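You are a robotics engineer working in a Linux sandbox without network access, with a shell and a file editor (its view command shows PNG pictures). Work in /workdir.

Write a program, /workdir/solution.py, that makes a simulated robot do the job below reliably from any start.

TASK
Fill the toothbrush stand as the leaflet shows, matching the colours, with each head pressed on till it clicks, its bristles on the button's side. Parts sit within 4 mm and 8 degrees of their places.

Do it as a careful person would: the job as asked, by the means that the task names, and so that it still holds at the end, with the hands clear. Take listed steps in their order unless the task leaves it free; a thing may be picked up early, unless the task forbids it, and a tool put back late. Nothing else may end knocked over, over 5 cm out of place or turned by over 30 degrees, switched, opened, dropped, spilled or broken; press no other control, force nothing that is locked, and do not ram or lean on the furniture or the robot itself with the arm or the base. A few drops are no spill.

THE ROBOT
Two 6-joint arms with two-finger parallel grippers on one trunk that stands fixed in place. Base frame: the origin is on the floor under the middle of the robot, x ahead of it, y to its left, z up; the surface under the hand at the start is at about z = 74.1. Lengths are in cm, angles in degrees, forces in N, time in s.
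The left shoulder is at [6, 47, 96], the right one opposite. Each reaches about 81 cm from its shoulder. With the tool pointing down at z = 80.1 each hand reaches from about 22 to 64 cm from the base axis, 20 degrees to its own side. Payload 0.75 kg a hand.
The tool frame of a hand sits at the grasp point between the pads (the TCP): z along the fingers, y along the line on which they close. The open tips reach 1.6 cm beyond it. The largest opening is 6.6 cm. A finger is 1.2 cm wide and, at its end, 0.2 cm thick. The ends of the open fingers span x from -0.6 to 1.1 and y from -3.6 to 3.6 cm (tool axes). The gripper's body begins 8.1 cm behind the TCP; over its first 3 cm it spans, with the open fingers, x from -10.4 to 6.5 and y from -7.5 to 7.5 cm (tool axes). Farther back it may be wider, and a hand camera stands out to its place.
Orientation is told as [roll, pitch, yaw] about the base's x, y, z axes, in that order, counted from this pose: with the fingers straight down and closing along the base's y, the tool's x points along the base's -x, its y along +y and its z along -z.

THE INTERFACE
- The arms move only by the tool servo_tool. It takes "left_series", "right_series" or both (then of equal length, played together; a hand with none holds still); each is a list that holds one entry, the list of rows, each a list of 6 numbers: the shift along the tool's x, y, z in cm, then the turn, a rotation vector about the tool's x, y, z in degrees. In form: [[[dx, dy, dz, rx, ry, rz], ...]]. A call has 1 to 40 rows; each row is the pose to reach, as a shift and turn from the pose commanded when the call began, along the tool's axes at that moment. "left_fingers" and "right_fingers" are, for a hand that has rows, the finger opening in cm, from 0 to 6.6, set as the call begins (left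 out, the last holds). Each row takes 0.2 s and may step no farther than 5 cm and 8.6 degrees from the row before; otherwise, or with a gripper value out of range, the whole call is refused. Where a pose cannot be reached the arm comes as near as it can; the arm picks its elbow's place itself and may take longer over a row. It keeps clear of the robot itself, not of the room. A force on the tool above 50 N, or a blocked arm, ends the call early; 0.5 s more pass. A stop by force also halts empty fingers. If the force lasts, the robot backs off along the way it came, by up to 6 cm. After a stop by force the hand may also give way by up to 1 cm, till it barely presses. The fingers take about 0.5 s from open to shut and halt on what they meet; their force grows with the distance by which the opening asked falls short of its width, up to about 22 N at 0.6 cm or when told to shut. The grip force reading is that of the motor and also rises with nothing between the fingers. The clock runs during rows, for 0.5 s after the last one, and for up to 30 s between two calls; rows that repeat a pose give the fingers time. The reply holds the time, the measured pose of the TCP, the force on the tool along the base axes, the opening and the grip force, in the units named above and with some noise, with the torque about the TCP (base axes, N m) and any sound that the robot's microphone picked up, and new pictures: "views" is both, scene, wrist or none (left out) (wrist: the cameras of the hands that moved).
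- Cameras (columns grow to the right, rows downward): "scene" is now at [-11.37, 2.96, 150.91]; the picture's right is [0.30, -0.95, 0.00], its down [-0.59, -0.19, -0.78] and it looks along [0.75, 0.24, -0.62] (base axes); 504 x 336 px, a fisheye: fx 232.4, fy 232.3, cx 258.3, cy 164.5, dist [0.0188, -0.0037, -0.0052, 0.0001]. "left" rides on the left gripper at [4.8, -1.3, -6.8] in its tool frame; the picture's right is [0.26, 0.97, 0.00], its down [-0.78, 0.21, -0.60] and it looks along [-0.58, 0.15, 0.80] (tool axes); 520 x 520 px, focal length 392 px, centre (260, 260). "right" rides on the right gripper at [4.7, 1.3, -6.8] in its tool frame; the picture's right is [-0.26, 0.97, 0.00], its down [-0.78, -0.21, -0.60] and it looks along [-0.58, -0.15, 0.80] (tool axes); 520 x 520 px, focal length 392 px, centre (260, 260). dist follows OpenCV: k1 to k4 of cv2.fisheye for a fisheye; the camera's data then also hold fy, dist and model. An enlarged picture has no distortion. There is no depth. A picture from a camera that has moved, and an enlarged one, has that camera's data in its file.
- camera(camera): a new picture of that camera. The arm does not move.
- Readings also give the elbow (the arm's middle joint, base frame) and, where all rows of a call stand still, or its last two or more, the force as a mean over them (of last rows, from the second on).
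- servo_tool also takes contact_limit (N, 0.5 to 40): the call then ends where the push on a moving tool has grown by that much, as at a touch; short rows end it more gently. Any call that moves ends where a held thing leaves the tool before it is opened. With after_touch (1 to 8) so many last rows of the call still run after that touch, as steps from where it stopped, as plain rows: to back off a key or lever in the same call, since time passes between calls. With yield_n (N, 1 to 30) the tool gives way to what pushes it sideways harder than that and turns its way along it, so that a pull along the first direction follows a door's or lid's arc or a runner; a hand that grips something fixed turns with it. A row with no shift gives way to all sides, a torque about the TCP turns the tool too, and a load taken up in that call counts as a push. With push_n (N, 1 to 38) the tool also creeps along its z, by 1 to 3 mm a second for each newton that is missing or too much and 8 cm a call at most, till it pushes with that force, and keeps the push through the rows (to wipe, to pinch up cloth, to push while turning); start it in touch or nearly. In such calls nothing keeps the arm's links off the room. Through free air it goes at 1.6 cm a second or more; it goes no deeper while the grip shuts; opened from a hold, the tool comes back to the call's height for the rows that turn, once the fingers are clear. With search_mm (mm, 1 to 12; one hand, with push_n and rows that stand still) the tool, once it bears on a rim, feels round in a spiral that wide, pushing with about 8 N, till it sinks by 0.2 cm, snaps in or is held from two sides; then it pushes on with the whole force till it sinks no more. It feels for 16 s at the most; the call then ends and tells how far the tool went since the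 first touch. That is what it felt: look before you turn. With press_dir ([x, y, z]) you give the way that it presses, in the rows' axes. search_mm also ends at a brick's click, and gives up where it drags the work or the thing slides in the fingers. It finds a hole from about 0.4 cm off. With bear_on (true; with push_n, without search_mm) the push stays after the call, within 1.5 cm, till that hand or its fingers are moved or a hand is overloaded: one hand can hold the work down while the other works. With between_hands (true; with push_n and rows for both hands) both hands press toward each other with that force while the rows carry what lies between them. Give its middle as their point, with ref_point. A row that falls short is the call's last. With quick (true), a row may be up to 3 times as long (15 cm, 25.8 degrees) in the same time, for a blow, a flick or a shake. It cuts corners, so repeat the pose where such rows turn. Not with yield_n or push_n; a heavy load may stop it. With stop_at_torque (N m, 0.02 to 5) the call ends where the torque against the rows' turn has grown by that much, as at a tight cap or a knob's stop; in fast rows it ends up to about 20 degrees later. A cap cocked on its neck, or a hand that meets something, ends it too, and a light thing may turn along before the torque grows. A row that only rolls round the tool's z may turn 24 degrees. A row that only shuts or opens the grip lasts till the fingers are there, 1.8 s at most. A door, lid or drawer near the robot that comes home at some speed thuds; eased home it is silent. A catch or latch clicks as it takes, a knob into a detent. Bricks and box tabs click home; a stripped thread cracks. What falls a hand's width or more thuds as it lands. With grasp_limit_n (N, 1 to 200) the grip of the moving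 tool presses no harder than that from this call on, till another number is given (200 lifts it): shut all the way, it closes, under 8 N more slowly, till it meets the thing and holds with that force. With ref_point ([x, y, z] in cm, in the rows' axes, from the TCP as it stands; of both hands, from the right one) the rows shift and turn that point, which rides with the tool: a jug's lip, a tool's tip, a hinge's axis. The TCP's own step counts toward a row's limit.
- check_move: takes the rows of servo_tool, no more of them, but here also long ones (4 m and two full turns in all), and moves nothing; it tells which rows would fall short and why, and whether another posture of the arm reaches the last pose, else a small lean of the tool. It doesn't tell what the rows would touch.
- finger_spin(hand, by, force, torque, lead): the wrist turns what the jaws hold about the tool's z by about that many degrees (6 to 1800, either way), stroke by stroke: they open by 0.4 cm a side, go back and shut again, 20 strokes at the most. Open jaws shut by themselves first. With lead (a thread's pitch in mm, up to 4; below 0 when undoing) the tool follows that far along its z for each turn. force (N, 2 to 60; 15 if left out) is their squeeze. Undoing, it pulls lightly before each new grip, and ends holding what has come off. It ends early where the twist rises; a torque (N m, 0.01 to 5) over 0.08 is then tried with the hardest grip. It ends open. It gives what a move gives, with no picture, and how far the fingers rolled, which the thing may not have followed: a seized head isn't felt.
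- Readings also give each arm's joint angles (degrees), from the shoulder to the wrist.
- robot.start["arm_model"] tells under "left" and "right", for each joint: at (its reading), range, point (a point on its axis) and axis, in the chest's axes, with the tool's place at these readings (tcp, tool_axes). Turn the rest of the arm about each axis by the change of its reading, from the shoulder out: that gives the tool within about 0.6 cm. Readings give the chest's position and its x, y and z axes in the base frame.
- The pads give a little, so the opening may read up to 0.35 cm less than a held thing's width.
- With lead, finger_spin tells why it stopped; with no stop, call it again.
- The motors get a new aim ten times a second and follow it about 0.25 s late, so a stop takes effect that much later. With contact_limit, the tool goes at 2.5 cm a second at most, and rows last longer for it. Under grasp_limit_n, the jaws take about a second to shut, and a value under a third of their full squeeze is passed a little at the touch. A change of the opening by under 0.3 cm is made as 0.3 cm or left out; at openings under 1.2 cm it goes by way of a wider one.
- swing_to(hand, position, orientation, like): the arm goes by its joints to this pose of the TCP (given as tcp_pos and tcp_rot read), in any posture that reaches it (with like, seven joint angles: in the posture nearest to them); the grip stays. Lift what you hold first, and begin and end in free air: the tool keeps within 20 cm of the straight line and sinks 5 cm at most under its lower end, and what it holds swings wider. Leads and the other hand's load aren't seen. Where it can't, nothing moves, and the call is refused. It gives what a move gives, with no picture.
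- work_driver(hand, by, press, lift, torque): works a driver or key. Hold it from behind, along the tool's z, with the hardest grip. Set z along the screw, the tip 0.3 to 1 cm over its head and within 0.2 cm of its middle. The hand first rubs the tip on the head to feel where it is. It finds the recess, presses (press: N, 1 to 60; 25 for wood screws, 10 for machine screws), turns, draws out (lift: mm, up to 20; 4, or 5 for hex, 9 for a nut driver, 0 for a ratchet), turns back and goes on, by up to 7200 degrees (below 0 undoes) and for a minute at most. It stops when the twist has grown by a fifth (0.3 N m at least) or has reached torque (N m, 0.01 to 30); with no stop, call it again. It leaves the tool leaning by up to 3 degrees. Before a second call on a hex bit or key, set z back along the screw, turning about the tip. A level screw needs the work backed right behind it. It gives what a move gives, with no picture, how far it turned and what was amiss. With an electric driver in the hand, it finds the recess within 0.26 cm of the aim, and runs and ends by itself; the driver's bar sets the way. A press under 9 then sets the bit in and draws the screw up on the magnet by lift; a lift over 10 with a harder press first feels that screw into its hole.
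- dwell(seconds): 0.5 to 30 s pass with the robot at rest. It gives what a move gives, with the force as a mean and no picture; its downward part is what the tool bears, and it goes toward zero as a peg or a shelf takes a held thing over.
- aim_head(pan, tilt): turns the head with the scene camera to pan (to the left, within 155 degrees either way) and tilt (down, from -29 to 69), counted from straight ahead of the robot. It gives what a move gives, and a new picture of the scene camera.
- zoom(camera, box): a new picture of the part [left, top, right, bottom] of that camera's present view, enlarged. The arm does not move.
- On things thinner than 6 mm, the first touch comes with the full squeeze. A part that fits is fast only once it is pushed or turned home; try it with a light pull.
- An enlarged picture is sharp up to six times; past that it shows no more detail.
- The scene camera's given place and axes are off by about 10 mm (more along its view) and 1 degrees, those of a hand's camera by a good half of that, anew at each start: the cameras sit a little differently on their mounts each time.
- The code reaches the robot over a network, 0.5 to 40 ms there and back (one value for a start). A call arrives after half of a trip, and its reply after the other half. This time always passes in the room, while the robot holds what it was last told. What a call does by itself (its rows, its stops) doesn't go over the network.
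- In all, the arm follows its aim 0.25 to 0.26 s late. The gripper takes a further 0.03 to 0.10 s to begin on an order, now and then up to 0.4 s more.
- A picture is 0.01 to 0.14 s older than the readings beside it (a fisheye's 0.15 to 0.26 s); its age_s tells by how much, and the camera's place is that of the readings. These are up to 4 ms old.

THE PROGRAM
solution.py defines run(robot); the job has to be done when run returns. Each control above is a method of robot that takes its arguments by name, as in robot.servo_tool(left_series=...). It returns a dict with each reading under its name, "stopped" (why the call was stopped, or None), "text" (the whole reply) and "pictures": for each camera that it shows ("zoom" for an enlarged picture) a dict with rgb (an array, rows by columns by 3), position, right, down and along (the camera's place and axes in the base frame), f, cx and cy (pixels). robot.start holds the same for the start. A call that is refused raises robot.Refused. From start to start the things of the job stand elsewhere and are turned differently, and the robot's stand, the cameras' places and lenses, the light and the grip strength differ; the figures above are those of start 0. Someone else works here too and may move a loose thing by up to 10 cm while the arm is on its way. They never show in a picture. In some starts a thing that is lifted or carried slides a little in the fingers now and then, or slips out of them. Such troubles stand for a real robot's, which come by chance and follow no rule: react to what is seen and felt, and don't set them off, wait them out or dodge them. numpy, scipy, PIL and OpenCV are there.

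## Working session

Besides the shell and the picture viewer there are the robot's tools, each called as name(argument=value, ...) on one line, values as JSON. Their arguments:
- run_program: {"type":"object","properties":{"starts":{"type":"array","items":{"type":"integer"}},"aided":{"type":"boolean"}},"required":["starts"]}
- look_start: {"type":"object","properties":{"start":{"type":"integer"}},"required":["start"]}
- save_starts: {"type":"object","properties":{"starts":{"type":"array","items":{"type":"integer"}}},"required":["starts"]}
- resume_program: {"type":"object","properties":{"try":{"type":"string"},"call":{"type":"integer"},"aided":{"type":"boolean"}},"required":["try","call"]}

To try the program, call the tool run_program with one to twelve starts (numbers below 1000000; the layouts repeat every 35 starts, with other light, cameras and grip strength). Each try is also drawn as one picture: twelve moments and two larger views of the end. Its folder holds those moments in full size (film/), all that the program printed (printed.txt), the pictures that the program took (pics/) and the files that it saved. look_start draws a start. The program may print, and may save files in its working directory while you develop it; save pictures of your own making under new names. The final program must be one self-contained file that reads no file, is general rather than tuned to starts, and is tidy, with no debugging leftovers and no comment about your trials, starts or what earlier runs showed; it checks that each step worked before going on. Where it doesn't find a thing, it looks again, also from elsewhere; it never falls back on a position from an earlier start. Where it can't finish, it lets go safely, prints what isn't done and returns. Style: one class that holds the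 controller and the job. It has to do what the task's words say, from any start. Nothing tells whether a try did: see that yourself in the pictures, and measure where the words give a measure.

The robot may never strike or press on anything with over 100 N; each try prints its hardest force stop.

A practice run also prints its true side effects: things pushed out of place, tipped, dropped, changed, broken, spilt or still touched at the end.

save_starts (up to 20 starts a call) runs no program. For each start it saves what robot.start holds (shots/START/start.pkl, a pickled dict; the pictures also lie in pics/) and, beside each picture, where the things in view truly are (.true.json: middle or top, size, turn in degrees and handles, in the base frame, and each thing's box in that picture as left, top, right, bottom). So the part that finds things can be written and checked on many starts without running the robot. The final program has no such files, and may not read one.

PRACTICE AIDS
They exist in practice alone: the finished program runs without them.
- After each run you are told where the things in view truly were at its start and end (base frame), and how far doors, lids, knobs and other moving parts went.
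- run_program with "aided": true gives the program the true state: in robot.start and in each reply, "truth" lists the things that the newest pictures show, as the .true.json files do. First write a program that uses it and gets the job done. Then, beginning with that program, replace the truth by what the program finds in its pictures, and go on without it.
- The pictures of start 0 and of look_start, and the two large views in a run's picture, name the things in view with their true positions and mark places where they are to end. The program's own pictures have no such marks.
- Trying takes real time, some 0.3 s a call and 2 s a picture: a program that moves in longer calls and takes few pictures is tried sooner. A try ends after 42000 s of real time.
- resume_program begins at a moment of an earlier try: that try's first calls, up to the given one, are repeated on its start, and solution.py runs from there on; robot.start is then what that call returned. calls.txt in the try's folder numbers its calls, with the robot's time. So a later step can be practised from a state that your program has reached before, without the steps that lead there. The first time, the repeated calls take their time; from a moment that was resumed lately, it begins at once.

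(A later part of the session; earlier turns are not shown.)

```bash
cd /workdir; cat src/d_*.py src/e_*.py
```

```text
class StandFiller:
    """The controller and the job.  A step that doesn't work out raises RuntimeError."""

    def __init__(self, robot):
        self.robot = robot
        self.readings, self.clicked = dict(robot.start), False
        self.random = np.random.default_rng(1)
        self.arms = [self.new_arm('left', -1), self.new_arm('right', 1)]
        self.lens = robot.start['pictures']['scene']
        self.scene_mount, self.white = np.eye(4), {}
        self.stand, self.size = None, 1.0
        self.mat = self.mat_top = self.table_top = None
        self.screens, self.ground, self.pegs, self.unknown = [], [], [], []
        self.parts, self.faults = [], []

    def new_arm(self, name, sign):
        shoulder = shift(SHOULDER * (1, sign, 1))
        arm = Record(name=name, sign=sign, shoulder=shoulder, base=shoulder, offsets=np.zeros(6), mount=np.eye(4),
                     load=None, way_back=None, lens=self.robot.start['pictures'][name])
        self.lose_track(arm)
        arm.camera = inv(arm.command) @ camera_pose(arm.lens)
        return arm

    # ------------------------------------------------------------------------ moving

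    def call(self, control, **arguments):
        try:
            reply = getattr(self.robot, control)(**arguments)
        except self.robot.Refused as refusal:
            raise RuntimeError(f'{control} was refused ({refusal})') from refusal
        self.readings.update(reply)
        self.clicked |= any(line.startswith('heard') and ('snap' in line or 'click' in line) for line in reply['text'].splitlines())
        return reply

    def other(self, arm):
        return self.arms[arm is self.arms[0]]

    def read_pose(self, arm):
        """The tool's pose as the motors tell it."""
        roll, pitch, yaw = self.readings[f'{arm.name}_tcp_rot']
        return shift(self.readings[f'{arm.name}_tcp_pos']) @ turn(Z, yaw) @ turn(Y, pitch) @ turn(X, roll) @ turn(Y, 180)

    def joints(self, arm):
        return np.delete(self.readings[f'{arm.name}_joint angles'], 2).astype(float)

    def width(self, arm):
        return self.readings[f'{arm.name}_width']

    def told(self, arm, joints):
        """The pose that has to be commanded to get these joints."""
        return arm.shoulder @ links(arm.sign, joints)[2]

    def true(self, arm, joints):
        """The pose that the tool truly has at these joints."""
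        return arm.base @ links(arm.sign, joints + arm.offsets)[2]

    def joints_for(self, arm, tool):
        return solve_joints(arm.sign, inv(arm.base) @ tool) - arm.offsets

    def correction(self, arm, joints):
        return self.true(arm, joints) @ inv(self.told(arm, joints))

    def tool(self, arm):
        """Where the tool truly is."""
        return self.correction(arm, self.joints(arm)) @ self.read_pose(arm)

    def aim(self, arm):
        """Where the tool was sent."""
        return self.true(arm, arm.target)

    def drive(self, arm, path, opening=None, **options):
        """Sends the arm through the postures, one to a row."""
        commands = []
        for joints in path:
            arm.lead, arm.target = np.clip(arm.lead + 5 * (joints - arm.target), *joint_lead(joints)), joints
            commands.append(self.told(arm, joints + arm.lead))
        if opening is not None:
            options[f'{arm.name}_fingers'] = float(opening)
        for batch in np.array_split(commands, (len(commands) + 39) // 40):
            rows = [untwist(inv(arm.command) @ pose).tolist() for pose in batch]
            reply = self.call('servo_tool', **{f'{arm.name}_series': [rows]}, **options)
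            arm.command = batch[-1]
            if reply['stopped'] or 'out of reach' in reply['text']:
                self.lose_track(arm)
                raise RuntimeError(f"the {arm.name} arm stopped early ({reply['stopped'] or 'out of reach'})")
        return reply

    def lose_track(self, arm):
        """Notes that the commanded pose, from which rows count, is only known to be near the one read."""
        arm.command, arm.target, arm.lead, arm.adrift = self.read_pose(arm), self.joints(arm), np.zeros(6), True

    def anchor(self, arm):
        """Makes the commanded pose known again.  Only in free air."""
        if arm.adrift:
            self.lose_track(arm)
            position, orientation, angles = (list(map(float, self.readings[f'{arm.name}_{key}']))
                                             for key in ('tcp_pos', 'tcp_rot', 'joint angles'))
            self.call('swing_to', hand=arm.name, position=position, orientation=orientation, like=angles)
            arm.adrift = False

    def sweep(self, arm, stops, opening=None):
        """Goes by the joints through the stops."""
        path, here = [], arm.target
        for there in stops:
            tools = self.told(arm, np.linspace(here, there, 21))
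            steps = np.array([untwist(inv(a) @ b) for a, b in zip(tools, tools[1:])])
            pace = max(norm(steps[:, :3], axis=1).max() / (3.2 if arm.load else 4.2), norm(steps[:, 3:], axis=1).max() / 7.5,
                       np.abs(there - here).max() / 200)
            path += [*(here + eased(20 * pace + 1) * (there - here)), there]
            here = there
        self.drive(arm, path, opening)

    def glide(self, arm, *stops, pace=0.9):
        """Sends the tool along straight lines through the poses, by pace cm a row at most."""
        path, here = [], self.aim(arm)
        for there in stops:
            step = untwist(inv(here) @ there)
            path += [here @ twist(part) for part in eased(max(norm(step[:3]) / pace, norm(step[3:]) / 4)) * step]
            here = there
        return self.drive(arm, self.joints_for(arm, np.array(path + [here])))

    def creep(self, arm, goal, point=(0, 0, 0), pace=0.5):
        """Glides to a pose, making up for what a point that rides with the tool has so far fallen short."""
        miss = apply(self.aim(arm), point) - apply(self.tool(arm), point)
        return self.glide(arm, shift(miss) @ goal, pace=pace)

    def open_fingers(self, arm, opening):
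        self.drive(arm, [arm.target] * 4, opening)

    def shut_fingers(self, arm, squeeze):
        self.drive(arm, [arm.target] * 8, 0, grasp_limit_n=squeeze)

    def arm_solids(self, arm, camera=True):
        upper, fore, _ = (arm.base @ link for link in links(arm.sign, self.joints(arm) + arm.offsets))
        tool = self.tool(arm)
        solids = placed(HAND_BODY + HAND_CAMERA * camera, tool) + placed(LIMB, fore) + placed(LIMB, upper)
        for side, finger in zip((-1, 1), FINGERS):
            solids += placed(finger, tool @ shift(0, side * self.width(arm) / 2, 0))
        return solids

    def part_solids(self, but=()):
        return [s for part in self.parts if part.pose is not None and not any(part is p for p in but)
                for s in placed(part.shape.solids, part.pose)]

    def obstacles(self, arm, but=()):
        return (TRUNK + self.screens + self.ground + self.pegs + self.unknown + self.arm_solids(self.other(arm))
                + self.part_solids([arm.load, *but]))

    def clearance(self, arm, joints, balls, obstacles, limit):
        """The least room between the obstacles and the arm, with those balls on its tool, for each posture.

        The trunk counts once more where the motors take the tool to be, since the robot goes by that.
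        """
        _, fore, tool = (arm.base @ link for link in links(arm.sign, joints + arm.offsets))
        centres = np.concatenate([apply(tool, balls[:, :3]), apply(fore, LIMB_BALLS[:, :3])], -2)
        radii = np.r_[balls[:, 3], LIMB_BALLS[:, 3]]
        to_trunk = gap(TRUNK, apply(self.told(arm, joints), balls[:, :3]), balls[:, 3] + limit) - balls[:, 3]
        return np.minimum((gap(obstacles, centres, radii + limit) - radii).min(-1), to_trunk.min(-1))

    def route(self, arm, goal, opening):
        """Stops that lead from the present joints to the goal, clear of everything."""
        obstacles, balls = self.obstacles(arm), np.vstack([hand_balls(w) for w in {opening, self.width(arm)}])
        if arm.load:
            held = arm.load.shape.balls
            balls = np.vstack([balls, np.c_[apply(arm.hold, held[:, :3]), held[:, 3]]])
        ends = np.array([self.joints(arm), goal])
        tools = self.true(arm, ends)
        inward = unit((arm.base[:3, 3] - tools[:, :3, 3]) * (1, 1, 0))
        detours = np.vstack([self.joints_for(arm, shift(UP * up + inward * back) @ tools)
                             for up in (3, 6, 10, 15, 21, 28) for back in (0, 5, 12)])
        detours = np.vstack([detours, detours + self.random.normal(0, 6, detours.shape)])
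        nodes = np.vstack([ends, detours[joint_room(detours) > 0]])
        end_room = self.clearance(arm, ends, balls, obstacles, 2.0) - 0.25

        def length(a, b):
            return norm((nodes[a] - nodes[b]) * (1.1, 1.1, 0.8, 0.35, 0.4, 0.25))

        def free(a, b):
            path = np.linspace(nodes[a], nodes[b], int(length(a, b)) + 3)
            from_ends = norm(self.true(arm, path)[:, None, :3, 3] - tools[:, :3, 3], axis=2)
            needed = np.minimum((end_room + 0.2 * np.maximum(from_ends - 3, 0)).min(1), 1.7)
            return (self.clearance(arm, path, balls, obstacles, 2.0) >= needed).all()

        queue, reached = [(0.0, 0.0, [0])], set()
        while queue:
            _, cost, path = heapq.heappop(queue)
            if path[-1] in reached or (len(path) > 1 and not free(*path[-2:])):
                continue
            if path[-1] == 1:
                return nodes[path[1:]]
            reached.add(path[-1])
            for node in set(range(len(nodes))) - reached:
                so_far = cost + length(path[-1], node) + 8
                heapq.heappush(queue, (so_far + length(node, 1), so_far, path + [node]))
        raise RuntimeError(f'no clear way for the {arm.name} arm')

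    def travel(self, arm, goal, opening=None):
        self.anchor(arm)
        self.sweep(arm, self.route(arm, goal, self.width(arm) if opening is None else opening), opening)

    def rise(self, arm):
        """Goes straight up over everything that may stand on the table, as far as the arm can."""
        path = self.joints_for(arm, shift(0, 0, np.arange(0, self.mat_top + 20 - self.aim(arm)[Z, 3], 1.5)) @ self.aim(arm))
        if len(path):
            room = self.clearance(arm, path, hand_balls(self.width(arm)), self.obstacles(arm), 1.0)
            steps = np.cumprod((joint_room(path) > 0) & (room > room[0] - 0.3)).sum()
            if steps > 1:
                self.glide(arm, self.true(arm, path[steps - 1]))

    def park(self, arm):
        if np.abs(self.joints(arm) - arm.rest).max() > 3:
            self.travel(arm, arm.rest)
        if not arm.load and self.width(arm) < WIDEST - 0.4:
            self.open_fingers(arm, WIDEST)

    # ------------------------------------------------------------------------ looking

    def photo(self, arm=None, box=None):
        """A picture of an arm's camera, or of the scene camera, with its calibrated pose."""
        name = arm.name if arm else 'scene'
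        reply = self.call('camera', camera=name) if box is None else self.call('zoom', camera=name, box=list(map(float, box)))
        source = name if box is None else 'zoom'
        picture = reply['pictures'][source]
        view = Record(rgb=np.array(picture['rgb'], np.uint8), f=picture['f'], told=camera_pose(picture), arm=arm, source=source,
                      centre=np.array([picture['cx'], picture['cy']]) - 0.5, joints=self.joints(arm) if arm else None,
                      robot=TRUNK + [s for a in self.arms for s in self.arm_solids(a, camera=a is not arm)])
        return self.develop(view)

    def develop(self, view):
        view.pose = self.view_pose(view)
        view.colours = blur(view.rgb, 0.6) / self.white.get(view.source, 1)
        return view

    def view_pose(self, view):
        if view.arm:
            return self.correction(view.arm, view.joints) @ view.told @ view.arm.mount
        return view.told @ self.scene_mount

    def zoom_box(self, arm, points):
        """The square in a camera's picture that takes in the points, or None if they are out of view."""
        lens = arm.lens if arm else self.lens
        pose = self.tool(arm) @ arm.camera @ arm.mount if arm else camera_pose(lens) @ self.scene_mount
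        seen = apply(inv(pose), points)
        flat = seen[:, :2] / np.maximum(seen[:, 2:], 0.1)
        if lens.get('model') == 'fisheye':
            flat = cv2.fisheye.distortPoints(flat[None], np.eye(3), np.array(lens['dist'], float))[0]
        pixels, frame = flat * lens['f'] + (lens['cx'], lens['cy']), np.array(np.shape(lens['rgb'])[1::-1])
        low, high = np.clip(pixels.min(0), 0, frame), np.clip(pixels.max(0), 0, frame)
        if (high - low).min() < 2:
            return None
        half = np.clip((high - low).max(), frame.max() / 6, frame.min() - 1) / 2
        middle = np.clip((low + high) / 2, half + 0.1, frame - half - 0.1)
        return np.r_[middle - half, middle + half]

    def panorama(self):
        """A sharp picture of the whole table, pieced together from enlargements of the scene camera."""
        middle, side = np.array([self.lens['cx'], self.lens['cy'] - 10]), np.shape(self.lens['rgb'])[1] / 6
        wide = self.photo(box=np.r_[middle - (1.8 * side, side), middle + (1.8 * side, side)])
        view = Record(**{**vars(wide), 'f': 1250.0, 'centre': np.array([920.0, 500.0])})
        frame = (1840, 880)

        def spread(tile, image):
            scale = view.f / tile.f
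            return cv2.warpAffine(image.astype(np.float32), np.c_[scale * np.eye(2), view.centre - scale * tile.centre], frame)

        rough = spread(wide, wide.rgb)
        total, weights = rough * 1e-3, np.full(frame[::-1], 1e-3, np.float32)
        for place in grid((-1.3, -0.44, 0.44, 1.3), (-0.43, 0.43)):
            tile = self.photo(box=np.r_[middle + (place - 0.5) * side, middle + (place + 0.5) * side])
            rows, columns = (ramp(np.minimum(np.arange(n), np.arange(n)[::-1]), 2, 25) for n in tile.rgb.shape[:2])
            weight, image = spread(tile, np.outer(rows, columns)), spread(tile, tile.rgb)
            usable = (weight > 0.5) & (rough[..., 1] > 30) & (np.maximum(rough, image).max(2) < 235)
            gain = rough[usable].sum() / image[usable].sum() if usable.any() else 1
            total += image * (gain * weight[..., None])
            weights += weight
        view.rgb = np.clip(total / weights[..., None] + 0.5, 0, 255).astype(np.uint8)
        return self.develop(view)

    def viewpoints(self, arm, point, distances, count=2500):
        """Clear postures in which the hand's camera shows the point above its fingers."""
        def draw(low, high):
            return self.random.uniform(low, high, count)

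        cameras = (shift(point) @ turn(Z, draw(-180, 180)) @ turn(Y, draw(125, 178)) @ shift(0, 0, -draw(*distances))
                   @ turn(Z, draw(20, 160)) @ turn(X, -17))
        joints = self.joints_for(arm, cameras @ inv(arm.camera @ arm.mount))
        joints = joints[joint_room(joints) > 6]
        return joints[self.clearance(arm, joints, hand_balls(WIDEST), self.obstacles(arm), 2.5) > 2]

    def find_stand(self):
        """Folds the arms out of the view and finds the stand with the scene camera."""
        for arm in self.arms:
            joints = self.joints(arm)
            arm.rest = np.array([-15.0, -28, 112, 0, 75, 0])
            self.sweep(arm, [np.array([joints[0], -25, 100, 0, 100, joints[5]]), arm.rest], WIDEST)
            self.anchor(arm)
        for pan, tilt in ((0, 52), (15, 48), (-15, 48)):
            self.lens = self.call('aim_head', pan=pan, tilt=tilt)['pictures']['scene']
            self.call('dwell', seconds=0.5)
            view = self.panorama()
            _, self.stand, self.size = match_stand(view, TABLE_HEIGHT + MAT_THICKNESS + STAND_HEIGHT)
            if self.sight_stand(view, 18):
                return view
        raise RuntimeError('the stand is not to be seen')

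    def against_stand(self, pose):
        pose = inv(self.stand) @ pose
        pose[:3, 3] /= self.size
        return pose

    def sight_stand(self, view, reach):
        view.sight = sight_holes(view, self.against_stand(view.pose), reach)
        return view.sight is not None

    def calibrate(self, scene):
        """Finds the arms' joint offsets, the cameras' mounts and the stand's pose and size from many views."""
        stand, size, views = self.stand, self.size, [scene]
        arm_prior = [2, 2, 2, 3, 3, 3] + [0.2, 0.2, 0.2, 0.4, 0.4, 0.01] + [0.6, 0.6, 0.9, 0.4, 0.4, 0.4]
        prior = np.array([2, 2, 2, 3, 0.04] + [1, 1, 1.5, 1, 1, 1] + arm_prior * 2)

        def misfit(x):
            values = x * prior
            self.stand, self.size = stand @ shift(values[:3]) @ turn(Z, values[3]), size * (1 + values[4])
            self.scene_mount = twist(values[5:11])
            for each, (offsets, base, mount) in zip(self.arms, values[11:].reshape(2, 3, 6)):
                each.offsets, each.base, each.mount = offsets, each.shoulder @ twist(base), twist(mount)
            return np.concatenate([x] + [v.sight.weight @ untwist(inv(v.sight.pose) @ self.against_stand(self.view_pose(v)))
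                                         for v in views])

        self.unknown = placed([solid(grid((-80, 80), (-90, 90), (-20, 16))), solid(grid((9, 80), (-45, 45), (-20, 30)))], stand)
        estimate = np.zeros(len(prior))
        for arm in self.arms:
            options = self.viewpoints(arm, stand[:3, 3], (24, 38), 12000)
            options = options[(np.abs(options[:, [3, 5]]).max(1) < 95) & (options[:, 4] < 100)]
            weight, seen = np.array([2, 1.5, 1.5, 0.7, 1, 0.7]), 0
            for _ in range(3):
                tour = [options[self.random.integers(len(options))]]
                while len(tour) < 11 - seen:
                    tour.append(options[norm((options[:, None] - tour) * weight, axis=2).min(1).argmax()])
                while tour:
                    self.travel(arm, tour.pop(norm(tour - self.joints(arm), axis=1).argmin()))
                    view = self.photo(arm)
                    if self.sight_stand(view, 75 if seen < 3 else 36):
                        views.append(view)
                        seen += 1
                        estimate = least_squares(misfit, estimate, max_nfev=3).x
                        misfit(estimate)
                if seen >= 9:
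                    break
            else:
                raise RuntimeError(f'the {arm.name} camera does not make out the stand')
            aside = np.array([27, stand[Y, 3] / 3 - 44 * arm.sign, 109])
            toward = stand[:3, 3] - aside
            arm.rest = self.joints_for(arm, shift(aside) @ turn(Z, np.degrees(np.arctan2(toward[Y], toward[X]))) @ turn(Y, 140))
            self.park(arm)
        misfit(least_squares(misfit, estimate, loss='soft_l1', f_scale=3, max_nfev=12).x)
        self.balance_white(views)
        return [self.develop(view) for view in views]

    def balance_white(self, views):
        """Takes the colour cast of each hand's camera, and that of enlarged pictures, from the grey mat."""
        mat = self.on_stand(grid((-8.5, -10), range(-12, 13), [-STAND_HEIGHT]))
        for source in {view.source for view in views}:
            places = [(v, project(v, mat, self.view_pose(v))) for v in views if v.source == source]
            rgb = np.vstack([sample(blur(v.rgb, 2), pixels)[in_frame(v, pixels, 0)] for v, pixels in places]) + 1
            self.white[source] = np.float32(np.median(rgb / rgb.mean(1, keepdims=True), 0) / MAT_COLOUR)

    def on_stand(self, points):
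        """Where points lie that are given against the stand of unit size."""
        return apply(self.stand, self.size * np.asarray(points, float))

    def find_furniture(self, scene, views):
        """Enters the stand, the mat, the table and the leaflet as things to keep clear of."""
        xs, ys = np.arange(-25, 15, 0.1), np.arange(-44, 44, 0.1)
        rgb = sample(scene.colours, project(scene, self.on_stand(grid(xs, ys, [-STAND_HEIGHT]))).reshape(len(xs), len(ys), 2))
        change = np.log((blur(rgb, 1) + 5) / (np.median(rgb[np.abs(xs + 9) < 1][:, np.abs(ys) < 15], (0, 1)) + 5))
        mat = (change.mean(2) < 0.45) & (np.ptp(change, axis=2) < 0.16)
        front, back = xs[list(middle_run(mat[:, np.abs(np.abs(ys) - 23) < 8].mean(1) > 0.3, np.searchsorted(xs, -9)))]
        right, left = ys[list(middle_run((mat[(xs > front) & (xs < back)].mean(0) > 0.2) | (np.abs(ys) < 25), len(ys) // 2))]
        self.mat = np.array([[front, right], [max(back, STAND_X[1]), left]])
        self.mat_top = self.stand[Z, 3] - self.size * STAND_HEIGHT
        self.table_top = self.mat_top - self.size * MAT_THICKNESS
        corners = grid(np.add(STAND_X, (1.5, -1.5)), np.add(STAND_Y, (1.5, -1.5)), (-STAND_HEIGHT, 0))
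        self.screens = [solid(*self.on_stand(corners + 1.5 * turn(Z, np.arange(0, 360, 30))[:, None, :3, 0])), self.find_leaflet(views)]
        self.ground = [solid(self.on_stand(grid(*self.mat.T, (-5, -STAND_HEIGHT)))),
                       solid(grid((0, 150), (-120, 120), (50, self.table_top)))]

    def find_leaflet(self, views):
        """A solid for the leaflet on its board: the steep plane behind the stand that bears the most print."""
        points = apply(inv(self.stand), feature_points(views))
        points = points[(np.abs(points - (28, 0, 16)) < (22, 55, 18)).all(1)]
        best = np.zeros(len(points), bool)
        for a, b, c in self.random.choice(points, (300, 3)) if len(points) else ():
            normal = unit(np.cross(b - a, c - a))
            close = np.abs((points - a) @ normal) < 0.25
            if abs(normal[X]) > 0.5 and close.sum() > best.sum():
                best = close
        if best.sum() < 40:
            return placed([solid(grid((14, 40), (-18, 18), (-5, 28)))], self.stand)[0]
        points = points[best]
        normal = np.linalg.svd(points - points.mean(0), full_matrices=False)[2][2]
        along = unit(np.cross(UP, normal))
        upward = np.cross(normal, along)
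        places = np.sort((points - points.mean(0)) @ along)
        first, last = middle_run(np.r_[places[4:] - places[:-4] < 3], len(places) // 2)
        heights = np.array([-5, max(np.percentile(points[:, Z], 99) + 3, 24)]) - points[:, Z].mean()
        face = points.mean(0) + grid((places[first] - 1.5, places[last + 4] + 1.5), heights / upward[Z]) @ [along, upward]
        return placed([solid(face, face * (1, 1, 0) + (3, 0, -5))], self.stand)[0]

    def survey(self, views, spots, count):
        """More pictures from each hand, chosen to show the spots that the views so far show least."""
        solids, taken = self.screens + self.part_solids(), []

        def shown(view, blockers):
            eye = view.pose[:3, 3]
            return (in_frame(view, project(view, spots), 25) & ~hidden(blockers, eye, spots, 0)) * ramp(norm(spots - eye, axis=1), 75, 35)

        seen = sum(shown(view, view.robot + solids) for view in views)
        fingers = [s for side, finger in zip((-1, 1), FINGERS) for s in placed(finger, shift(0, side * WIDEST / 2, 0))]
        for arm in self.arms:
            for _ in range(count):
                need = 0.45 ** seen * (1.2 - ramp(arm.sign * spots[:, Y], -10, 10))
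                options = np.vstack([self.viewpoints(arm, spot, (30, 46), 500)[:8]
                                     for spot in self.random.choice(spots, 25, p=need / need.sum())])
                gains = [shown(Record(pose=tool @ arm.camera, f=arm.lens['f'], centre=(arm.lens['cx'], arm.lens['cy']),
                                      rgb=arm.lens['rgb']), placed(fingers, tool) + solids) for tool in self.true(arm, options)]
                if gains:
                    best = np.argmax(np.array(gains) @ need)
                    self.travel(arm, options[best], WIDEST)
                    taken.append(self.photo(arm))
                    seen = seen + gains[best]
            self.park(arm)
        return taken
```

```bash
cd /workdir; cat src/f_*.py src/g_*.py
```

```text
    # ------------------------------------------------------------------------ finding the parts

    def list_parts(self, views):
        """The parts in the leaflet's order; the dots on the stand's front give each brush its colour."""
        tints, votes = ('blue', 'pink', 'green', 'yellow'), np.zeros((4, 4))
        for hole, view in itertools.product(range(4), views):
            dot = self.on_stand(grid([STAND_X[0] - 0.05], HOLES[hole, Y] + np.linspace(-0.6, 0.6, 5), np.linspace(-2, -0.7, 5)))
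            pixels = project(view, dot)
            shown = in_frame(view, pixels, 2) & ~hidden(self.screens + view.robot, view.pose[:3, 3], dot, 0)
            votes[hole] += [likeness(sample(view.colours, pixels), tint) @ shown for tint in tints]
        order = max(itertools.permutations(range(4)), key=lambda order: votes[range(4), order].sum())
        wanted = [(kind, None, 4 + n) for n, kind in enumerate(('tube', 'floss', 'timer', 'mug'))]
        wanted += [(kind, tints[order[hole]], hole) for kind in ('handle', 'ring') for hole in range(4)]
        wanted += [(kind, None, None) for kind in ('head', 'cover') for _ in range(4)]
        self.parts = [Record(kind=kind, tint=tint, hole=hole, name=f'{tint} {kind}' if tint else kind, pose=None, done=False,
                             failures=0, searches=0, ends_sure=0.0, place=LOOSE, shape=make_shape(kind, tint, self.size))
                      for kind, tint, hole in wanted]

    def fit(self, part, guess, views, spread, pivot=None):
        """Fits a part in those of the views that show it best and from the most different sides."""
        blockers = self.screens + self.part_solids([part])
        if len(views) > 6:
            axis = apply(guess, np.outer(np.linspace(0.1, 1, 5), UP * part.shape.height))
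            eyes = np.array([view.pose[:3, 3] for view in views]) - axis[2]
            worth = np.array([view.f * (in_frame(view, project(view, axis), 10)
                                        & ~hidden(blockers + view.robot, view.pose[:3, 3], axis, 0)).mean() ** 2
                              for view in views]) / norm(eyes, axis=1).clip(25)
            chosen = []
            for _ in range(6):
                best = worth.argmax()
                chosen.append(views[best])
                worth *= ramp(angle_between(eyes, eyes[best]), -15, 35)
                worth[best] = -1
            views = chosen
        fit = fit_part(part.shape, guess, views, blockers, np.array(spread, float), pivot)
        fit.match = fit.edges * fit.colours ** 0.5
        fit.quality = fit.match * ramp(fit.seen, 0, 0.8 if len(views) <= 3 else 3)
        fit.found = fit.match > 0.235 and fit.quality > 0.19
        return fit

    def colour_map(self, colour, views):
        """A function that gives, for a height, how well the views agree on that colour over the table."""
        known, layers, maps = [p for p in self.parts if p.pose is not None], [], {}
        for view in views:
            small = view.colours[::2, ::2]
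            lattice = np.stack(np.meshgrid(*(np.arange(5, n, 10) for n in view.rgb.shape[1::-1])), -1)
            floor = at_height(view, lattice.reshape(-1, 2), self.mat_top + 8)
            free = ~hidden(view.robot, view.pose[:3, 3], floor, 0.1).reshape(lattice.shape[:2])
            free = cv2.resize(free.astype(np.float32), small.shape[1::-1])
            for part in known:
                pixels = project(view, apply(part.pose, part.shape.corners * (1.12, 1.12, 1)))
                if np.abs(pixels).max() < 5000:
                    cv2.fillConvexPoly(free, cv2.convexHull((pixels / 2).round().astype(np.int32)), 0)
            layers.append(np.dstack([likeness(small, colour) * free, free]) * (1 if view.arm else 2))

        def at(height):
            height = round(height / CELL) * CELL
            if height not in maps:
                total, cells = 0, np.array([[CELL, 0, AREA[0, X]], [0, CELL, AREA[0, Y]], [0, 0, height], [0, 0, 1]])
                counts = np.round((AREA[1] - AREA[0]) / CELL).astype(int)
                index = np.dstack([*np.indices(counts), np.ones(counts)])
                for view, layer in zip(views, layers):
                    pixels = project(view, index @ cells[:3].T).astype(np.float32) / 2
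                    total = total + cv2.remap(layer, pixels.clip(-9, 9999), None, cv2.INTER_LINEAR)
                maps[height] = total[..., 0] / (total[..., 1] + 1)
            return maps[height]
        return at

    def guesses(self, part, views):
        """Resting poses of a part that put its telltale colour where the views show that colour, best first."""
        colour, marks, radius = TELLTALES[part.kind]
        level, found = self.colour_map(part.tint if colour == 'tint' else colour, views), []
        marks, soft = self.size * np.insert(np.array(marks, float), Y, 0, axis=1), 0.55 * radius / CELL
        taken = self.screens + self.part_solids([part])
        for rest, floor in itertools.product(ways_to_rest(part.shape), (self.table_top, self.mat_top, self.stand[Z, 3])):
            score = 0
            for x, y, z in apply(rest, marks):
                layer = level(floor + z)
                score = score + cv2.warpAffine(layer, np.c_[np.eye(2), [-y / CELL, -x / CELL]], layer.shape[::-1]) ** 0.5
            score = (score / len(marks)) ** 2
            score = blur(score, soft) - 0.5 * blur(score, 3 * soft)
            for cell in np.argwhere((score > max(0.03, 0.4 * score.max())) & (score == cv2.dilate(score, np.ones((7, 7))))):
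                found.append((score[tuple(cell)] * (1.2 if rest[Z, Z] > 0.9 else 1), shift(*(AREA[0] + CELL * cell), floor) @ rest, floor))
        poses = []
        for _, pose, floor in sorted(found, key=lambda entry: -entry[0])[:300]:
            axis = apply(pose, np.outer((0.2, 0.5, 0.8), UP * part.shape.height))
            borne = floor < self.stand[Z, 3] or gap(self.screens[:1], axis[1:2] * (1, 1, 0) + floor * UP, 1)[0] < 0.5
            if borne and gap(taken, axis, 3).min() > 0.4 * min(part.shape.radius, part.shape.height / 3):
                poses.append(pose)
        return poses

    def detect(self, part, views):
        """The best fit of a part anywhere on the table, or in the seat that it was being brought to, or None."""
        poses, best, tried = self.guesses(part, views), None, []
        if part.place.hole is not None:
            poses.insert(0, part.place.pose)
        middle = UP * part.shape.height / 2
        for pose in poses:
            if any(norm(apply(pose, middle) - apply(old, middle)) < 1.3 and norm(untwist(inv(old) @ pose)[3:]) < 35 for old in tried):
                continue
            tried.append(pose)
            lean = 25 if part.kind == 'ring' else 9
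            fit = self.fit(part, pose, views, (0.4, 0.4, 0.5, lean, lean, 15))
            if best is None or fit.quality > best.quality:
                best = fit
            if len(tried) >= (4 if best.quality > 0.48 else 14 if best.quality > 0.37 else 30):
                break
        return best if best and best.quality > 0.04 else None

    def detect_missing(self, views):
        """Looks for every part whose place isn't known."""
        missing = sorted((p for p in self.parts if p.pose is None), key=lambda p: list(TELLTALES).index(p.kind))
        for part in missing:
            fit = self.detect(part, views)
            part.pose = fit.pose if fit else None
        for part in missing:
            if part.pose is not None:
                self.tell_front(part, views, 0)
                fit = self.fit(part, part.pose, views, (0.15, 0.15, 0.15, 3, 3, 5))
                part.pose, part.ends_sure = fit.pose, 0.0
                self.tell_ends(part, views)
                if not fit.found:
                    part.pose = None
                elif part.place.hole is not None:
                    self.note_seat(part)

    def askew(self, part, off):
        """By how much a part is turned against its place, so far as that matters for its kind."""
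        return norm(untwist(off)[3:]) if part.kind in KEYED else angle_between(off[:3, 2], UP)

    def sits_right(self, part):
        off = inv(part.place.pose) @ part.pose
        return norm(off[:3, 3]) < 0.35 and self.askew(part, off) < 6.5

    def note_seat(self, part):
        """Notes whether a part has got into the seat that it was brought to.  A head counts only once it is pressed."""
        if self.sits_right(part) and part.kind != 'head':
            part.hole, part.done = part.place.hole, True
        elif norm(part.pose[:3, 3] - part.place.pose[:3, 3]) > part.place.depth + 0.5:
            part.place = LOOSE

    def tell_front(self, part, views, margin=12):
        """Tries all headings of a part that isn't round.  Tells whether another one fits better by that margin."""
        play = 0.01 if part.kind == 'handle' else 0.15
        fits = [self.fit(part, part.pose @ turn(Z, heading), views, (play, play, play, 10 * play, 10 * play, 8))
                for heading in np.arange(0, KEYED.get(part.kind, 0), 22.5)]
        best = max(fits, key=lambda fit: fit.evidence, default=None)
        if best is None or best.evidence <= fits[0].evidence + margin:
            return False
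        part.pose = best.pose
        return True

    def foot_evidence(self, part, pose, views):
        """What speaks for a cover's cuff, or a timer's reddish sand, being at the foot of this pose."""
        if part.kind == 'cover':
            return self.fit(part, pose, views, (0.3, 0.3, 0.3, 3, 3, 5)).quality
        bulbs, blockers = apply(pose, np.outer((2.1, 5.9), self.size * UP)), self.screens + self.part_solids([part])
        return sum(np.log(sample(blur(view.colours, 2), project(view, bulbs))[0] + 10) @ (1, -0.55, -0.45) for view in views
                   if (in_frame(view, project(view, bulbs), 3) & ~hidden(blockers + view.robot, view.pose[:3, 3], bulbs, 0.2)).all())

    def tell_ends(self, part, views):
        """Weighs up which way round a cover or timer lies.  Tells whether its pose had to be turned over."""
        if part.kind not in ('cover', 'timer') or self.stands(part):
            return False
        turned = part.pose @ shift(part.shape.height * UP) @ turn(X, 180)
        sure = part.ends_sure + self.foot_evidence(part, part.pose, views) - self.foot_evidence(part, turned, views)
        part.pose, part.ends_sure = turned if sure < 0 else part.pose, abs(sure)
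        return sure < 0

    # ------------------------------------------------------------------------ planning

    def seated(self, hole, kind=None):
        """The parts, of that kind if one is given, that sit in or over a hole."""
        return [p for p in self.parts if p.done and p.hole == hole and kind in (None, p.kind)]

    def seat(self, kind, hole):
        """Where a kind of part belongs at a hole, and how far it has to be let down to get there."""
        if kind in SEATS:
            height, top = self.size * np.array(SEATS[kind])
            return Record(pose=self.seated(hole, 'handle')[0].pose @ shift(0, 0, height), depth=top - height, hole=hole)
        pose = self.stand @ shift(self.size * np.r_[HOLES[hole, :2], -HOLE_DEPTH])
        return Record(pose=pose, depth=self.size * HOLE_DEPTH, hole=hole)

    def free_spots(self, part):
        """Places on the mat where a part can be stood for a while; one that lies may also be laid there, or turned."""
        border, others = part.shape.radius / self.size + 1, self.screens + self.pegs + self.part_solids([part])
        cells = grid(*(np.arange(low + border, high - border) for low, high in self.mat.T), [-STAND_HEIGHT])
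        room = gap(others, self.on_stand(cells) + [[0.5 * UP], [2 * UP]], 9).min(0)
        inside = self.size * np.abs(cells[:, None, :2] - self.mat).min((1, 2))

        def spread_out(room, count):
            while room.max() > 1.3 and count:
                cell, count = cells[room.argmax()], count - 1
                room[norm(cells - cell, axis=1) < 5.5] = 0
                yield self.stand @ shift(self.size * cell)

        poses = list(spread_out(room - part.shape.radius, 24))
        if not self.stands(part):
            lying = lowered(part.shape, turn(Z, HEADINGS[::3]) @ turn(Y, 90) @ shift(0, 0, -part.shape.height / 2))
            lying = [pose for spot in spread_out(np.minimum(room, inside + 1) - part.shape.radius, 4) for pose in spot @ lying]
            lying += list(shift(self.middle(part)) @ turn(Z, HEADINGS[3::3]) @ shift(-self.middle(part)) @ part.pose)
            poses += [pose for pose in lying if gap(others, apply(pose, part.shape.faces.at), 2).min() > 1.2
                      and abs(gap(self.ground, apply(pose, part.shape.corners), 1).min()) < 0.3]
        return [Record(pose=pose, depth=0.0, hole=None, left=0.0) for pose in poses]

    def stands(self, part):
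        return angle_between(part.pose[:3, 2], UP) < 50

    def middle(self, part):
        return apply(part.pose, UP * part.shape.height / 2)

    def opening_for(self, part):
        return min(self.size * GRIPS[part.kind][0], WIDEST)

    def grips(self, part):
        """Poses of the tool against a part, by style, tilt and heading, and what speaks against each.

        A part that has held the job up twice may also be taken between the very tips, at an end or in the middle.
        """
        styles = usual = np.array(GRIPS[part.kind][2])
        if part.searches > 1 and part.kind in TIP_GRIPS:
            styles = np.vstack([usual, grid(np.linspace(0.7, TIP_GRIPS[part.kind], 3), [0.3], [1.15])])
        tilts = np.arange(0, 80, 7.5) if self.stands(part) else np.r_[-120:-44:15, 22.5:160:7.5]
        rank, tilt, heading = np.meshgrid(np.arange(len(styles)), tilts + 2.9 * part.failures % 7.5, HEADINGS, indexing='ij')
        tips, pad_x, pad_z = np.moveaxis(styles[rank], -1, 0)
        poses = turn(Z, heading) @ turn(Y, 180 - tilt) @ shift(-pad_x, 0, -pad_z)
        poses = shift(0, 0, self.size * tips - apply(poses, grid(TIP_SPAN, [0], [FINGERTIP]))[..., Z].min(-1)) @ poses
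        body = hand_balls(0)[FINGER_BALLS:]
        room = (gap(part.shape.solids, apply(poses, body[:, :3]), body[:, 3] + 1) - body[:, 3]).min(-1)
        front_to_back = np.abs(np.sin(np.radians(heading))) > 0.75
        on_button = (part.kind == 'handle') & front_to_back & ((tips > 7) | (np.abs(tilt) < 30))
        drawback = 0.3 * rank + 4 * (rank >= len(usual)) + ((np.abs(tilt) - 35) / 50) ** 2 + (tilt < 0)
        drawback += 0.5 * (part.kind == 'tube') * front_to_back
        return poses, np.where((room < 0.3) | on_button, np.inf, drawback)

    def way_out(self, part, grip):
        """How far the tool has to back off from a grip for its fingers to be clear of the part."""
        tip, way = apply(grip, FINGERTIP * UP), -grip[..., :3, 2]
        by_top = (part.shape.height + 0.6 - tip[..., Z]) / np.maximum(way[..., Z], 0.01)
        by_side = (part.shape.radius + 0.6 + norm(tip[..., :2], axis=-1)) / np.maximum(norm(way[..., :2], axis=-1), 0.01)
        return np.minimum(by_top, by_side) + 1.5

    def effort(self, arm, part, place, grips, least_room=0.25, opening=None):
        """How awkward it is to take or leave a part at a place with each grip; infinite where it can't be done."""
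        tools = (place.pose @ grips).reshape(-1, 4, 4)
        back = self.way_out(part, grips).ravel()
        path = [tools @ shift(0, 0, -share * back) for share in (0, 0.5, 1)]
        path += [shift(share * (place.depth + LIFT) * UP) @ tools for share in (0.5, 1)]
        joints = self.joints_for(arm, np.stack(path, 1))
        slack, effort = joint_room(joints).min(1), np.full(len(tools), np.inf)
        joints, reached = joints[slack > 0], slack > 0
        if reached.any():
            balls = hand_balls(opening or self.opening_for(part))
            beneath = [p for p in self.seated(place.hole) if p is not part]
            firm = self.ground + self.pegs + self.screens[:1] + [s for p in beneath for s in placed(p.shape.solids, p.pose)]
            loose = TRUNK + self.screens[1:] + self.arm_solids(self.other(arm)) + self.part_solids([part, *beneath])
            room = np.min([self.clearance(arm, joints, balls, loose, 2.0),
                           self.clearance(arm, joints, balls[FINGER_BALLS:], firm, 2.0),
                           8 * self.clearance(arm, joints, balls[:FINGER_BALLS], firm, 0.25)], (0, 2))
            cramp = 1.5 * ramp(slack[reached], 16, 0) ** 2 + 0.5 * ((joints[:, 0, [3, 5]] / 100) ** 2).sum(1)
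            effort[reached] = np.where(room > least_room, cramp + 4 * ramp(room, 1.8, 0.25) ** 3, np.inf)
        return effort.reshape(grips.shape[:-2])

    def place_of(self, part):
        return Record(pose=part.pose, depth=part.place.depth, hole=part.place.hole)

    def pick_costs(self, part):
        """What it costs to take a part from where it is, by arm and grip."""
        grips, drawback = self.grips(part)
        return np.array([drawback + self.effort(arm, part, self.place_of(part), grips) for arm in self.arms])

    def plan(self, part, seat=None, away_from=None):
        """The first move on the easiest way of a part to its seat, or else to a spot away from some points.

        Gives the arm, its grip, the cost of the whole way and the places where the part may be set
        down, each with the cost that is left from there for each heading of the part.
        """
        grips, drawback = self.grips(part)
        places = self.free_spots(part)
        for place in places:
            aside = away_from is not None and norm(away_from - place.pose[:3, 3], axis=1).min() > 14
            place.left = np.full(len(HEADINGS), 0.0 if aside else np.inf)
        if seat:
            seat.left = np.where(HEADINGS % KEYED.get(part.kind, 15) == 0, 0, np.inf)
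            places.append(seat)
        if not places:
            return Record(cost=np.inf)
        efforts = np.array([[self.effort(arm, part, place, grips) for arm in self.arms] for place in places])
        efforts = np.stack([np.roll(efforts, -n, -1) for n in range(len(HEADINGS))], 1).reshape(len(places), len(HEADINGS), -1)
        drawback, left = np.tile(drawback.ravel(), 2), np.array([place.left for place in places])
        on_mat = np.array([place.hole is None for place in places])
        for _ in range(4):
            in_hand = (efforts + left[..., None]).min((0, 1))
            left[on_mat] = np.minimum(left, REGRIP + (efforts + drawback + in_hand).min(2))[on_mat]
        for place, costs in zip(places, left):
            place.left = costs
        total = in_hand + self.pick_costs(part).ravel()
        arm, *index = np.unravel_index(total.argmin(), (2, *grips.shape[:3]))
        return Record(cost=total.min(), part=part, arm=self.arms[arm], grip=grips[tuple(index)], places=places, roll=None)

    def cost_if(self, part, seat, changes):
        """What a part's way to its seat would cost if some parts had other poses, or were gone."""
        before = [(other, other.pose) for other, _ in changes]
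        for other, pose in changes:
            other.pose = pose
        cost = self.plan(part, seat).cost
        for other, pose in before:
            other.pose = pose
        return cost

    def plan_roll(self, part, seat):
        """The easiest way to roll a lying part aside, between the fingertips, to where it can be taken."""
        across, opening = unit(np.cross(UP, part.pose[:3, 2])), 2 * part.shape.radius - 0.2
        heading, tilt = grid(np.degrees(np.arctan2(across[Y], across[X])) + np.array([-90, 90]), (0, -10, 10)).T
        tips = shift(self.middle(part) + 0.6 * part.shape.radius * UP) @ turn(Z, heading) @ turn(Y, 180 - tilt)
        grips = inv(part.pose) @ tips @ shift(-FINGERTIP * UP)
        efforts = np.array([self.effort(arm, part, self.place_of(part), grips, 0.05, opening) for arm in self.arms])
        ways = np.outer((-1.8, 1.8), across)
        costs = [self.cost_if(part, seat, [(part, shift(way) @ part.pose)]) for way in ways]
        arm, grip = np.unravel_index(efforts.argmin(), efforts.shape)
        return Record(cost=efforts.min() + min(costs), part=part, arm=self.arms[arm], grip=grips[grip], opening=opening,
                      roll=ways[np.argmin(costs)])

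    def destination(self, arm, places):
        """The best of the places for the part as it now lies in the fingers, turned to its best heading."""
        grips = turn(Z, HEADINGS) @ inv(arm.hold)
        costs = np.array([place.left + self.effort(arm, arm.load, place, grips) for place in places])
        if not np.isfinite(costs.min()):
            raise RuntimeError(f'no place within reach for the {arm.load.name}')
        n, heading = np.unravel_index(costs.argmin(), costs.shape)
        place, heading = places[n], HEADINGS[heading]
        return Record(pose=place.pose @ turn(Z, heading), heading=heading, depth=place.depth, hole=place.hole)
```

```bash
cd /workdir; cat src/h_*.py; 
```

```text
    # ------------------------------------------------------------------------ taking and setting down

    def close_ups(self, part, below=1.0):
        """Enlarged pictures of a part and of what is below it, from every camera that has it in view."""
        sides = (part.shape.radius + 1.5) * np.array([-1, 1])
        points = apply(part.pose, grid(sides, sides, (-below, part.shape.height + 1)))
        boxes = [(arm, self.zoom_box(arm, points)) for arm in (None, *self.arms)]
        return [self.photo(arm, box) for arm, box in boxes if box is not None]

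    def measure(self, part, views, state='loose', pivot=None, rivals=()):
        """Fits a part's pose near where it is taken to be, or near a rival pose that fits clearly better.

        Tells whether the views show it there.
        """
        near, wide = PLAY[state]

        def sought_from(pose):
            return self.fit(part, self.fit(part, pose, views, wide, pivot).pose, views, near, pivot)

        best = self.fit(part, part.pose, views, near, pivot)
        if len(rivals) and best.edges < 0.55:
            rival = max(map(sought_from, rivals), key=lambda fit: fit.quality)
            best = rival if rival.quality > best.quality + 0.04 else best
        for _ in range(3):
            fit = sought_from(best.pose)
            if fit.quality < best.quality + 0.03:
                break
            best = fit
        if best.found:
            part.pose = best.pose
        return best.found

    def confirm(self, part):
        """Takes a close look at a loose part."""
        views = self.close_ups(part)
        if not self.measure(part, views):
            part.pose = None
            raise RuntimeError(f'the {part.name} is not where it was')
        if self.tell_ends(part, views) or self.tell_front(part, views):
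            raise RuntimeError(f'the {part.name} is turned another way')
        sunk = -gap(self.ground, apply(part.pose, part.shape.corners), 1).min()
        part.pose = shift(np.clip(sunk - 0.05, 0, 0.3) * UP) @ part.pose

    def holds(self, arm):
        """Whether the fingers still have the part, be it by a thinner end."""
        return self.width(arm) > 0.4 * self.size * GRIPS[arm.load.kind][1][0]

    def squashed(self, arm, height):
        """The shape of a soft part that the fingers, at that height on it, have squeezed down to their opening."""
        part, across = arm.load, inv(arm.hold)[:, Y]
        girth = part.shape.faces.at[np.abs(part.shape.faces.at[:, Z] - np.clip(height, 0, part.shape.height)) < 0.5]
        give = max(1 - self.width(arm) / np.ptp(girth @ across[:3]), 0)
        return make_shape(part.kind, part.tint, self.size, np.eye(4) - give * np.outer(across, across))

    def inspect(self, arm, place=None):
        """Measures how the part lies in the fingers, and where the handle stands that it is to go on."""
        part, shape = arm.load, arm.load.shape
        if not self.holds(arm):
            raise RuntimeError(f'the {part.name} is not in the fingers')
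        onto = self.seated(place.hole, 'handle') if place and part.kind in SEATS else []
        hold, pivot = between_pads(arm.hold)
        part.pose = self.tool(arm) @ hold
        views = self.close_ups(part, place.depth + 15 if onto else 1 + min(shape.height / 3, 3))
        along, about = SLIDES[SLIDES[:, 0] < shape.height - pivot[Z, 3] + 0.7].T
        part.shape = self.squashed(arm, pivot[Z, 3]) if part.kind == 'tube' else shape
        found = self.measure(part, views, 'held', pivot, part.pose @ pivot @ turn(Y, about) @ inv(pivot) @ shift(0, 0, -along))
        part.shape = shape
        if not found:
            raise RuntimeError(f'the {part.name} is not to be made out in the fingers')
        arm.hold = inv(self.tool(arm)) @ part.pose
        for handle in onto:
            before = inv(handle.pose)
            if not self.measure(handle, views, 'seated', np.eye(4)):
                raise RuntimeError(f'the {handle.name} is not to be made out in the stand')
            for rider in self.seated(place.hole):
                if rider is not handle:
                    rider.pose = handle.pose @ before @ rider.pose
            place.pose = self.seat(part.kind, place.hole).pose @ turn(Z, place.heading)

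    def pick(self, arm, part, grip):
        back = self.way_out(part, grip)
        self.travel(arm, self.joints_for(arm, part.pose @ grip @ shift(0, 0, -back)), self.opening_for(part))
        for short in (1.0, 0.0):
            self.confirm(part)
            if not np.isfinite(self.effort(arm, part, self.place_of(part), grip, least_room=-0.7)):
                raise RuntimeError(f'the {part.name} needs another grip')
            arm.way_back = part.pose @ grip @ shift(0, 0, -back)
            self.creep(arm, part.pose @ grip @ shift(0, 0, -short))
        self.shut_fingers(arm, SQUEEZE.get(part.kind, 200))
        arm.load, arm.hold = part, inv(self.tool(arm)) @ part.pose
        least, most = self.size * np.array(GRIPS[part.kind][1])
        if not least < self.width(arm) < most:
            self.release(arm)
            part.pose = None
            raise RuntimeError(f'the fingers missed the {part.name}')
        self.lift(arm)
        self.inspect(arm)

    def lift(self, arm):
        """Draws the gripped part straight up.  Where it jams, it is eased back and drawn anew."""
        part, start = arm.load, self.tool(arm)
        for _ in range(4):
            self.glide(arm, shift(2 * UP) @ start, pace=0.5)
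            if self.tool(arm)[Z, 3] - start[Z, 3] > 1:
                break
            self.glide(arm, start)
        else:
            self.release(arm)
            raise RuntimeError(f'the {part.name} does not come loose')
        arm.way_back = None
        self.glide(arm, shift((part.place.depth + LIFT) * UP) @ start, pace=0.6)
        part.place = LOOSE

    def roll(self, move):
        """Straddles the top of a lying part with the fingertips and rolls it aside between them."""
        arm, part = move.arm, move.part
        self.travel(arm, self.joints_for(arm, shift(LIFT * UP) @ part.pose @ move.grip), move.opening)
        for short in (1.0, 0.0):
            self.confirm(part)
            self.creep(arm, shift(short * UP) @ part.pose @ move.grip)
        self.glide(arm, shift(move.roll) @ self.aim(arm), pace=0.1)
        part.pose = shift(move.roll) @ part.pose
        self.glide(arm, shift(LIFT * UP) @ self.aim(arm), pace=0.4)
        self.confirm(part)

    def foot(self, arm):
        return (self.tool(arm) @ arm.hold)[:3, 3]

    def above(self, place, part, height):
        """A part's pose on its way down to a place.  A cover gives the bristles room as it passes them."""
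        aside = 0.3 * ramp(height, 0.5 * place.depth, 0.85 * place.depth) if part.kind == 'cover' and place.depth else 0
        return shift(height * UP) @ place.pose @ shift(apply(turn(Z, -place.heading), (-aside, 0, 0)))

    def hover(self, arm, place):
        """Brings the held part just over its place.  The joints stick, so each try comes from above anew."""
        goal = self.above(place, arm.load, place.depth + HOVER)
        aim = shift(0.25 * UP) @ goal @ inv(arm.hold)
        sideways = 0.4 * unit(np.cross(UP, goal[:3, 3] - arm.base[:3, 3]))
        for attempt in range(7 if place.depth else 2):
            self.glide(arm, shift((LIFT - HOVER) * UP + sideways) @ aim, aim, pace=0.6)
            miss = goal[:3, 3] - self.foot(arm)
            arrived = norm(miss[:2]) < (0.05 + 0.01 * attempt if place.depth else 0.5) and abs(miss[Z]) < 0.3
            held_up = self.tool(arm)[Z, 3] > aim[Z, 3] + 0.8
            if arrived or held_up:
                return
            aim = shift(miss * (1 if attempt < 2 else 0.7)) @ aim

    def line_up(self, arm, place):
        """Corrects the held part's pose till the pictures show it right over its place."""
        part = arm.load
        for _ in range(3 if place.depth else 1):
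            self.inspect(arm, place)
            miss = inv(self.above(place, part, place.depth + HOVER)) @ part.pose
            if norm(miss[:2, 3]) < 0.11 and abs(miss[Z, 3]) < 0.5 and self.askew(part, miss) < 2:
                return
            if not np.isfinite(self.effort(arm, part, place, inv(arm.hold), least_room=-0.7)):
                raise RuntimeError(f'the {part.name} has slid in the fingers')
            arm.way_back = self.above(place, part, place.depth + LIFT) @ inv(arm.hold)
            self.hover(arm, place)

    def lower(self, arm, place):
        """Lets the held part down step by step, keeping it over its place.  Tells whether it got there."""
        level = place.pose[Z, 3] + self.aim(arm)[Z, 3] - self.foot(arm)[Z]
        for height in np.linspace(place.depth + HOVER, -0.15, int(place.depth / 1.1) + 3)[1:]:
            miss = (self.above(place, arm.load, height)[:3, 3] - self.foot(arm)).clip(-0.3, 0.3)
            self.glide(arm, shift(*0.7 * miss[:2], level + height - self.aim(arm)[Z, 3]) @ self.aim(arm), pace=0.4)
            if self.foot(arm)[Z] - place.pose[Z, 3] > height + 0.9:
                return False
        return True

    def press(self, arm, place, free):
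        """Presses a head straight down till it clicks, sticks or has missed the shaft, and eases off.

        free is the aim at which the hand, bearing on nothing, would hold the head in its seat.
        """
        straight = place.pose @ inv(arm.hold)
        with suppress(RuntimeError):
            for _ in range(30):
                tool = self.tool(arm)
                height = tool[Z, 3] - straight[Z, 3]
                strain = free[Z, 3] + height - self.aim(arm)[Z, 3]
                on_the_tip = height > place.depth - 0.25 and strain > 1.2
                if self.clicked or on_the_tip or height < -0.6 or self.readings[f'{arm.name}_force'][Z] > 40:
                    break
                bent = self.joints_for(arm, shift(height * UP) @ straight) - self.joints_for(arm, tool)
                self.glide(arm, shift((-0.4 if strain > 0.5 else -0.7) * UP) @ self.true(arm, arm.target + 0.6 * bent), pace=0.5)
        self.glide(arm, shift((self.tool(arm)[Z, 3] - straight[Z, 3] - 0.6) * UP) @ free, pace=0.5)

    def press_on(self, arm, place):
        """Presses the held head onto its shaft, again if it doesn't click.  Tells whether it is on the shaft."""
        self.clicked, free = False, shift(place.pose[:3, 3] - self.foot(arm)) @ self.aim(arm)
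        for _ in range(3):
            self.press(arm, place, free)
            if self.clicked:
                return True
            with suppress(RuntimeError):
                self.inspect(arm, place)
            off = self.foot(arm) - place.pose[:3, 3]
            if norm(off[:2]) > 0.4 or off[Z] > place.depth - 0.4:
                return False
        self.faults.append(f"the head on the {self.seated(place.hole, 'handle')[0].name} was not heard to click")
        return True

    def release(self, arm):
        """Opens the fingers and draws them back from the part."""
        part = arm.load
        part.pose, arm.load = self.tool(arm) @ arm.hold, None
        arm.way_back = shift(0.3 * UP) @ self.tool(arm) @ shift(0, 0, -self.way_out(part, inv(arm.hold)))
        self.open_fingers(arm, self.opening_for(part))
        self.draw_back(arm)

    def draw_back(self, arm):
        way_back, arm.way_back = arm.way_back, None
        if way_back is not None:
            self.glide(arm, way_back, pace=0.7)

    def put(self, arm, place, by_sight=True):
        """Brings the held part to a place and lets it go.  Without sight, it is let go where it first bears on something."""
        part = arm.load
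        part.place, fast = place, part.kind == 'head' and place.hole is not None
        self.travel(arm, self.joints_for(arm, self.above(place, part, place.depth + LIFT) @ inv(arm.hold)))
        for _ in range(4):
            (self.line_up if by_sight else self.hover)(arm, place)
            if (self.press_on if fast else self.lower)(arm, place) or not by_sight:
                break
            self.draw_back(arm)
        else:
            raise RuntimeError(f'the {part.name} does not go into its place')
        if fast:
            part.hole, part.done = place.hole, True
        self.release(arm)
        self.check_place(part)

    def check_place(self, part):
        """Looks whether a part that was let go sits as it should."""
        part.pose, hole = part.place.pose, part.place.hole
        views = self.close_ups(part)
        found = self.measure(part, views)
        if self.tell_front(part, views):
            found = self.measure(part, views)
        if part.done:
            if not (found and self.sits_right(part)):
                self.faults.append(f"the head on the {self.seated(hole, 'handle')[0].name} may sit askew")
        elif not found:
            part.pose = None
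            raise RuntimeError(f'the {part.name} is not to be made out where it was let go')
        elif hole is not None:
            self.note_seat(part)
            if not part.done:
                raise RuntimeError(f'the {part.name} does not sit right')
```

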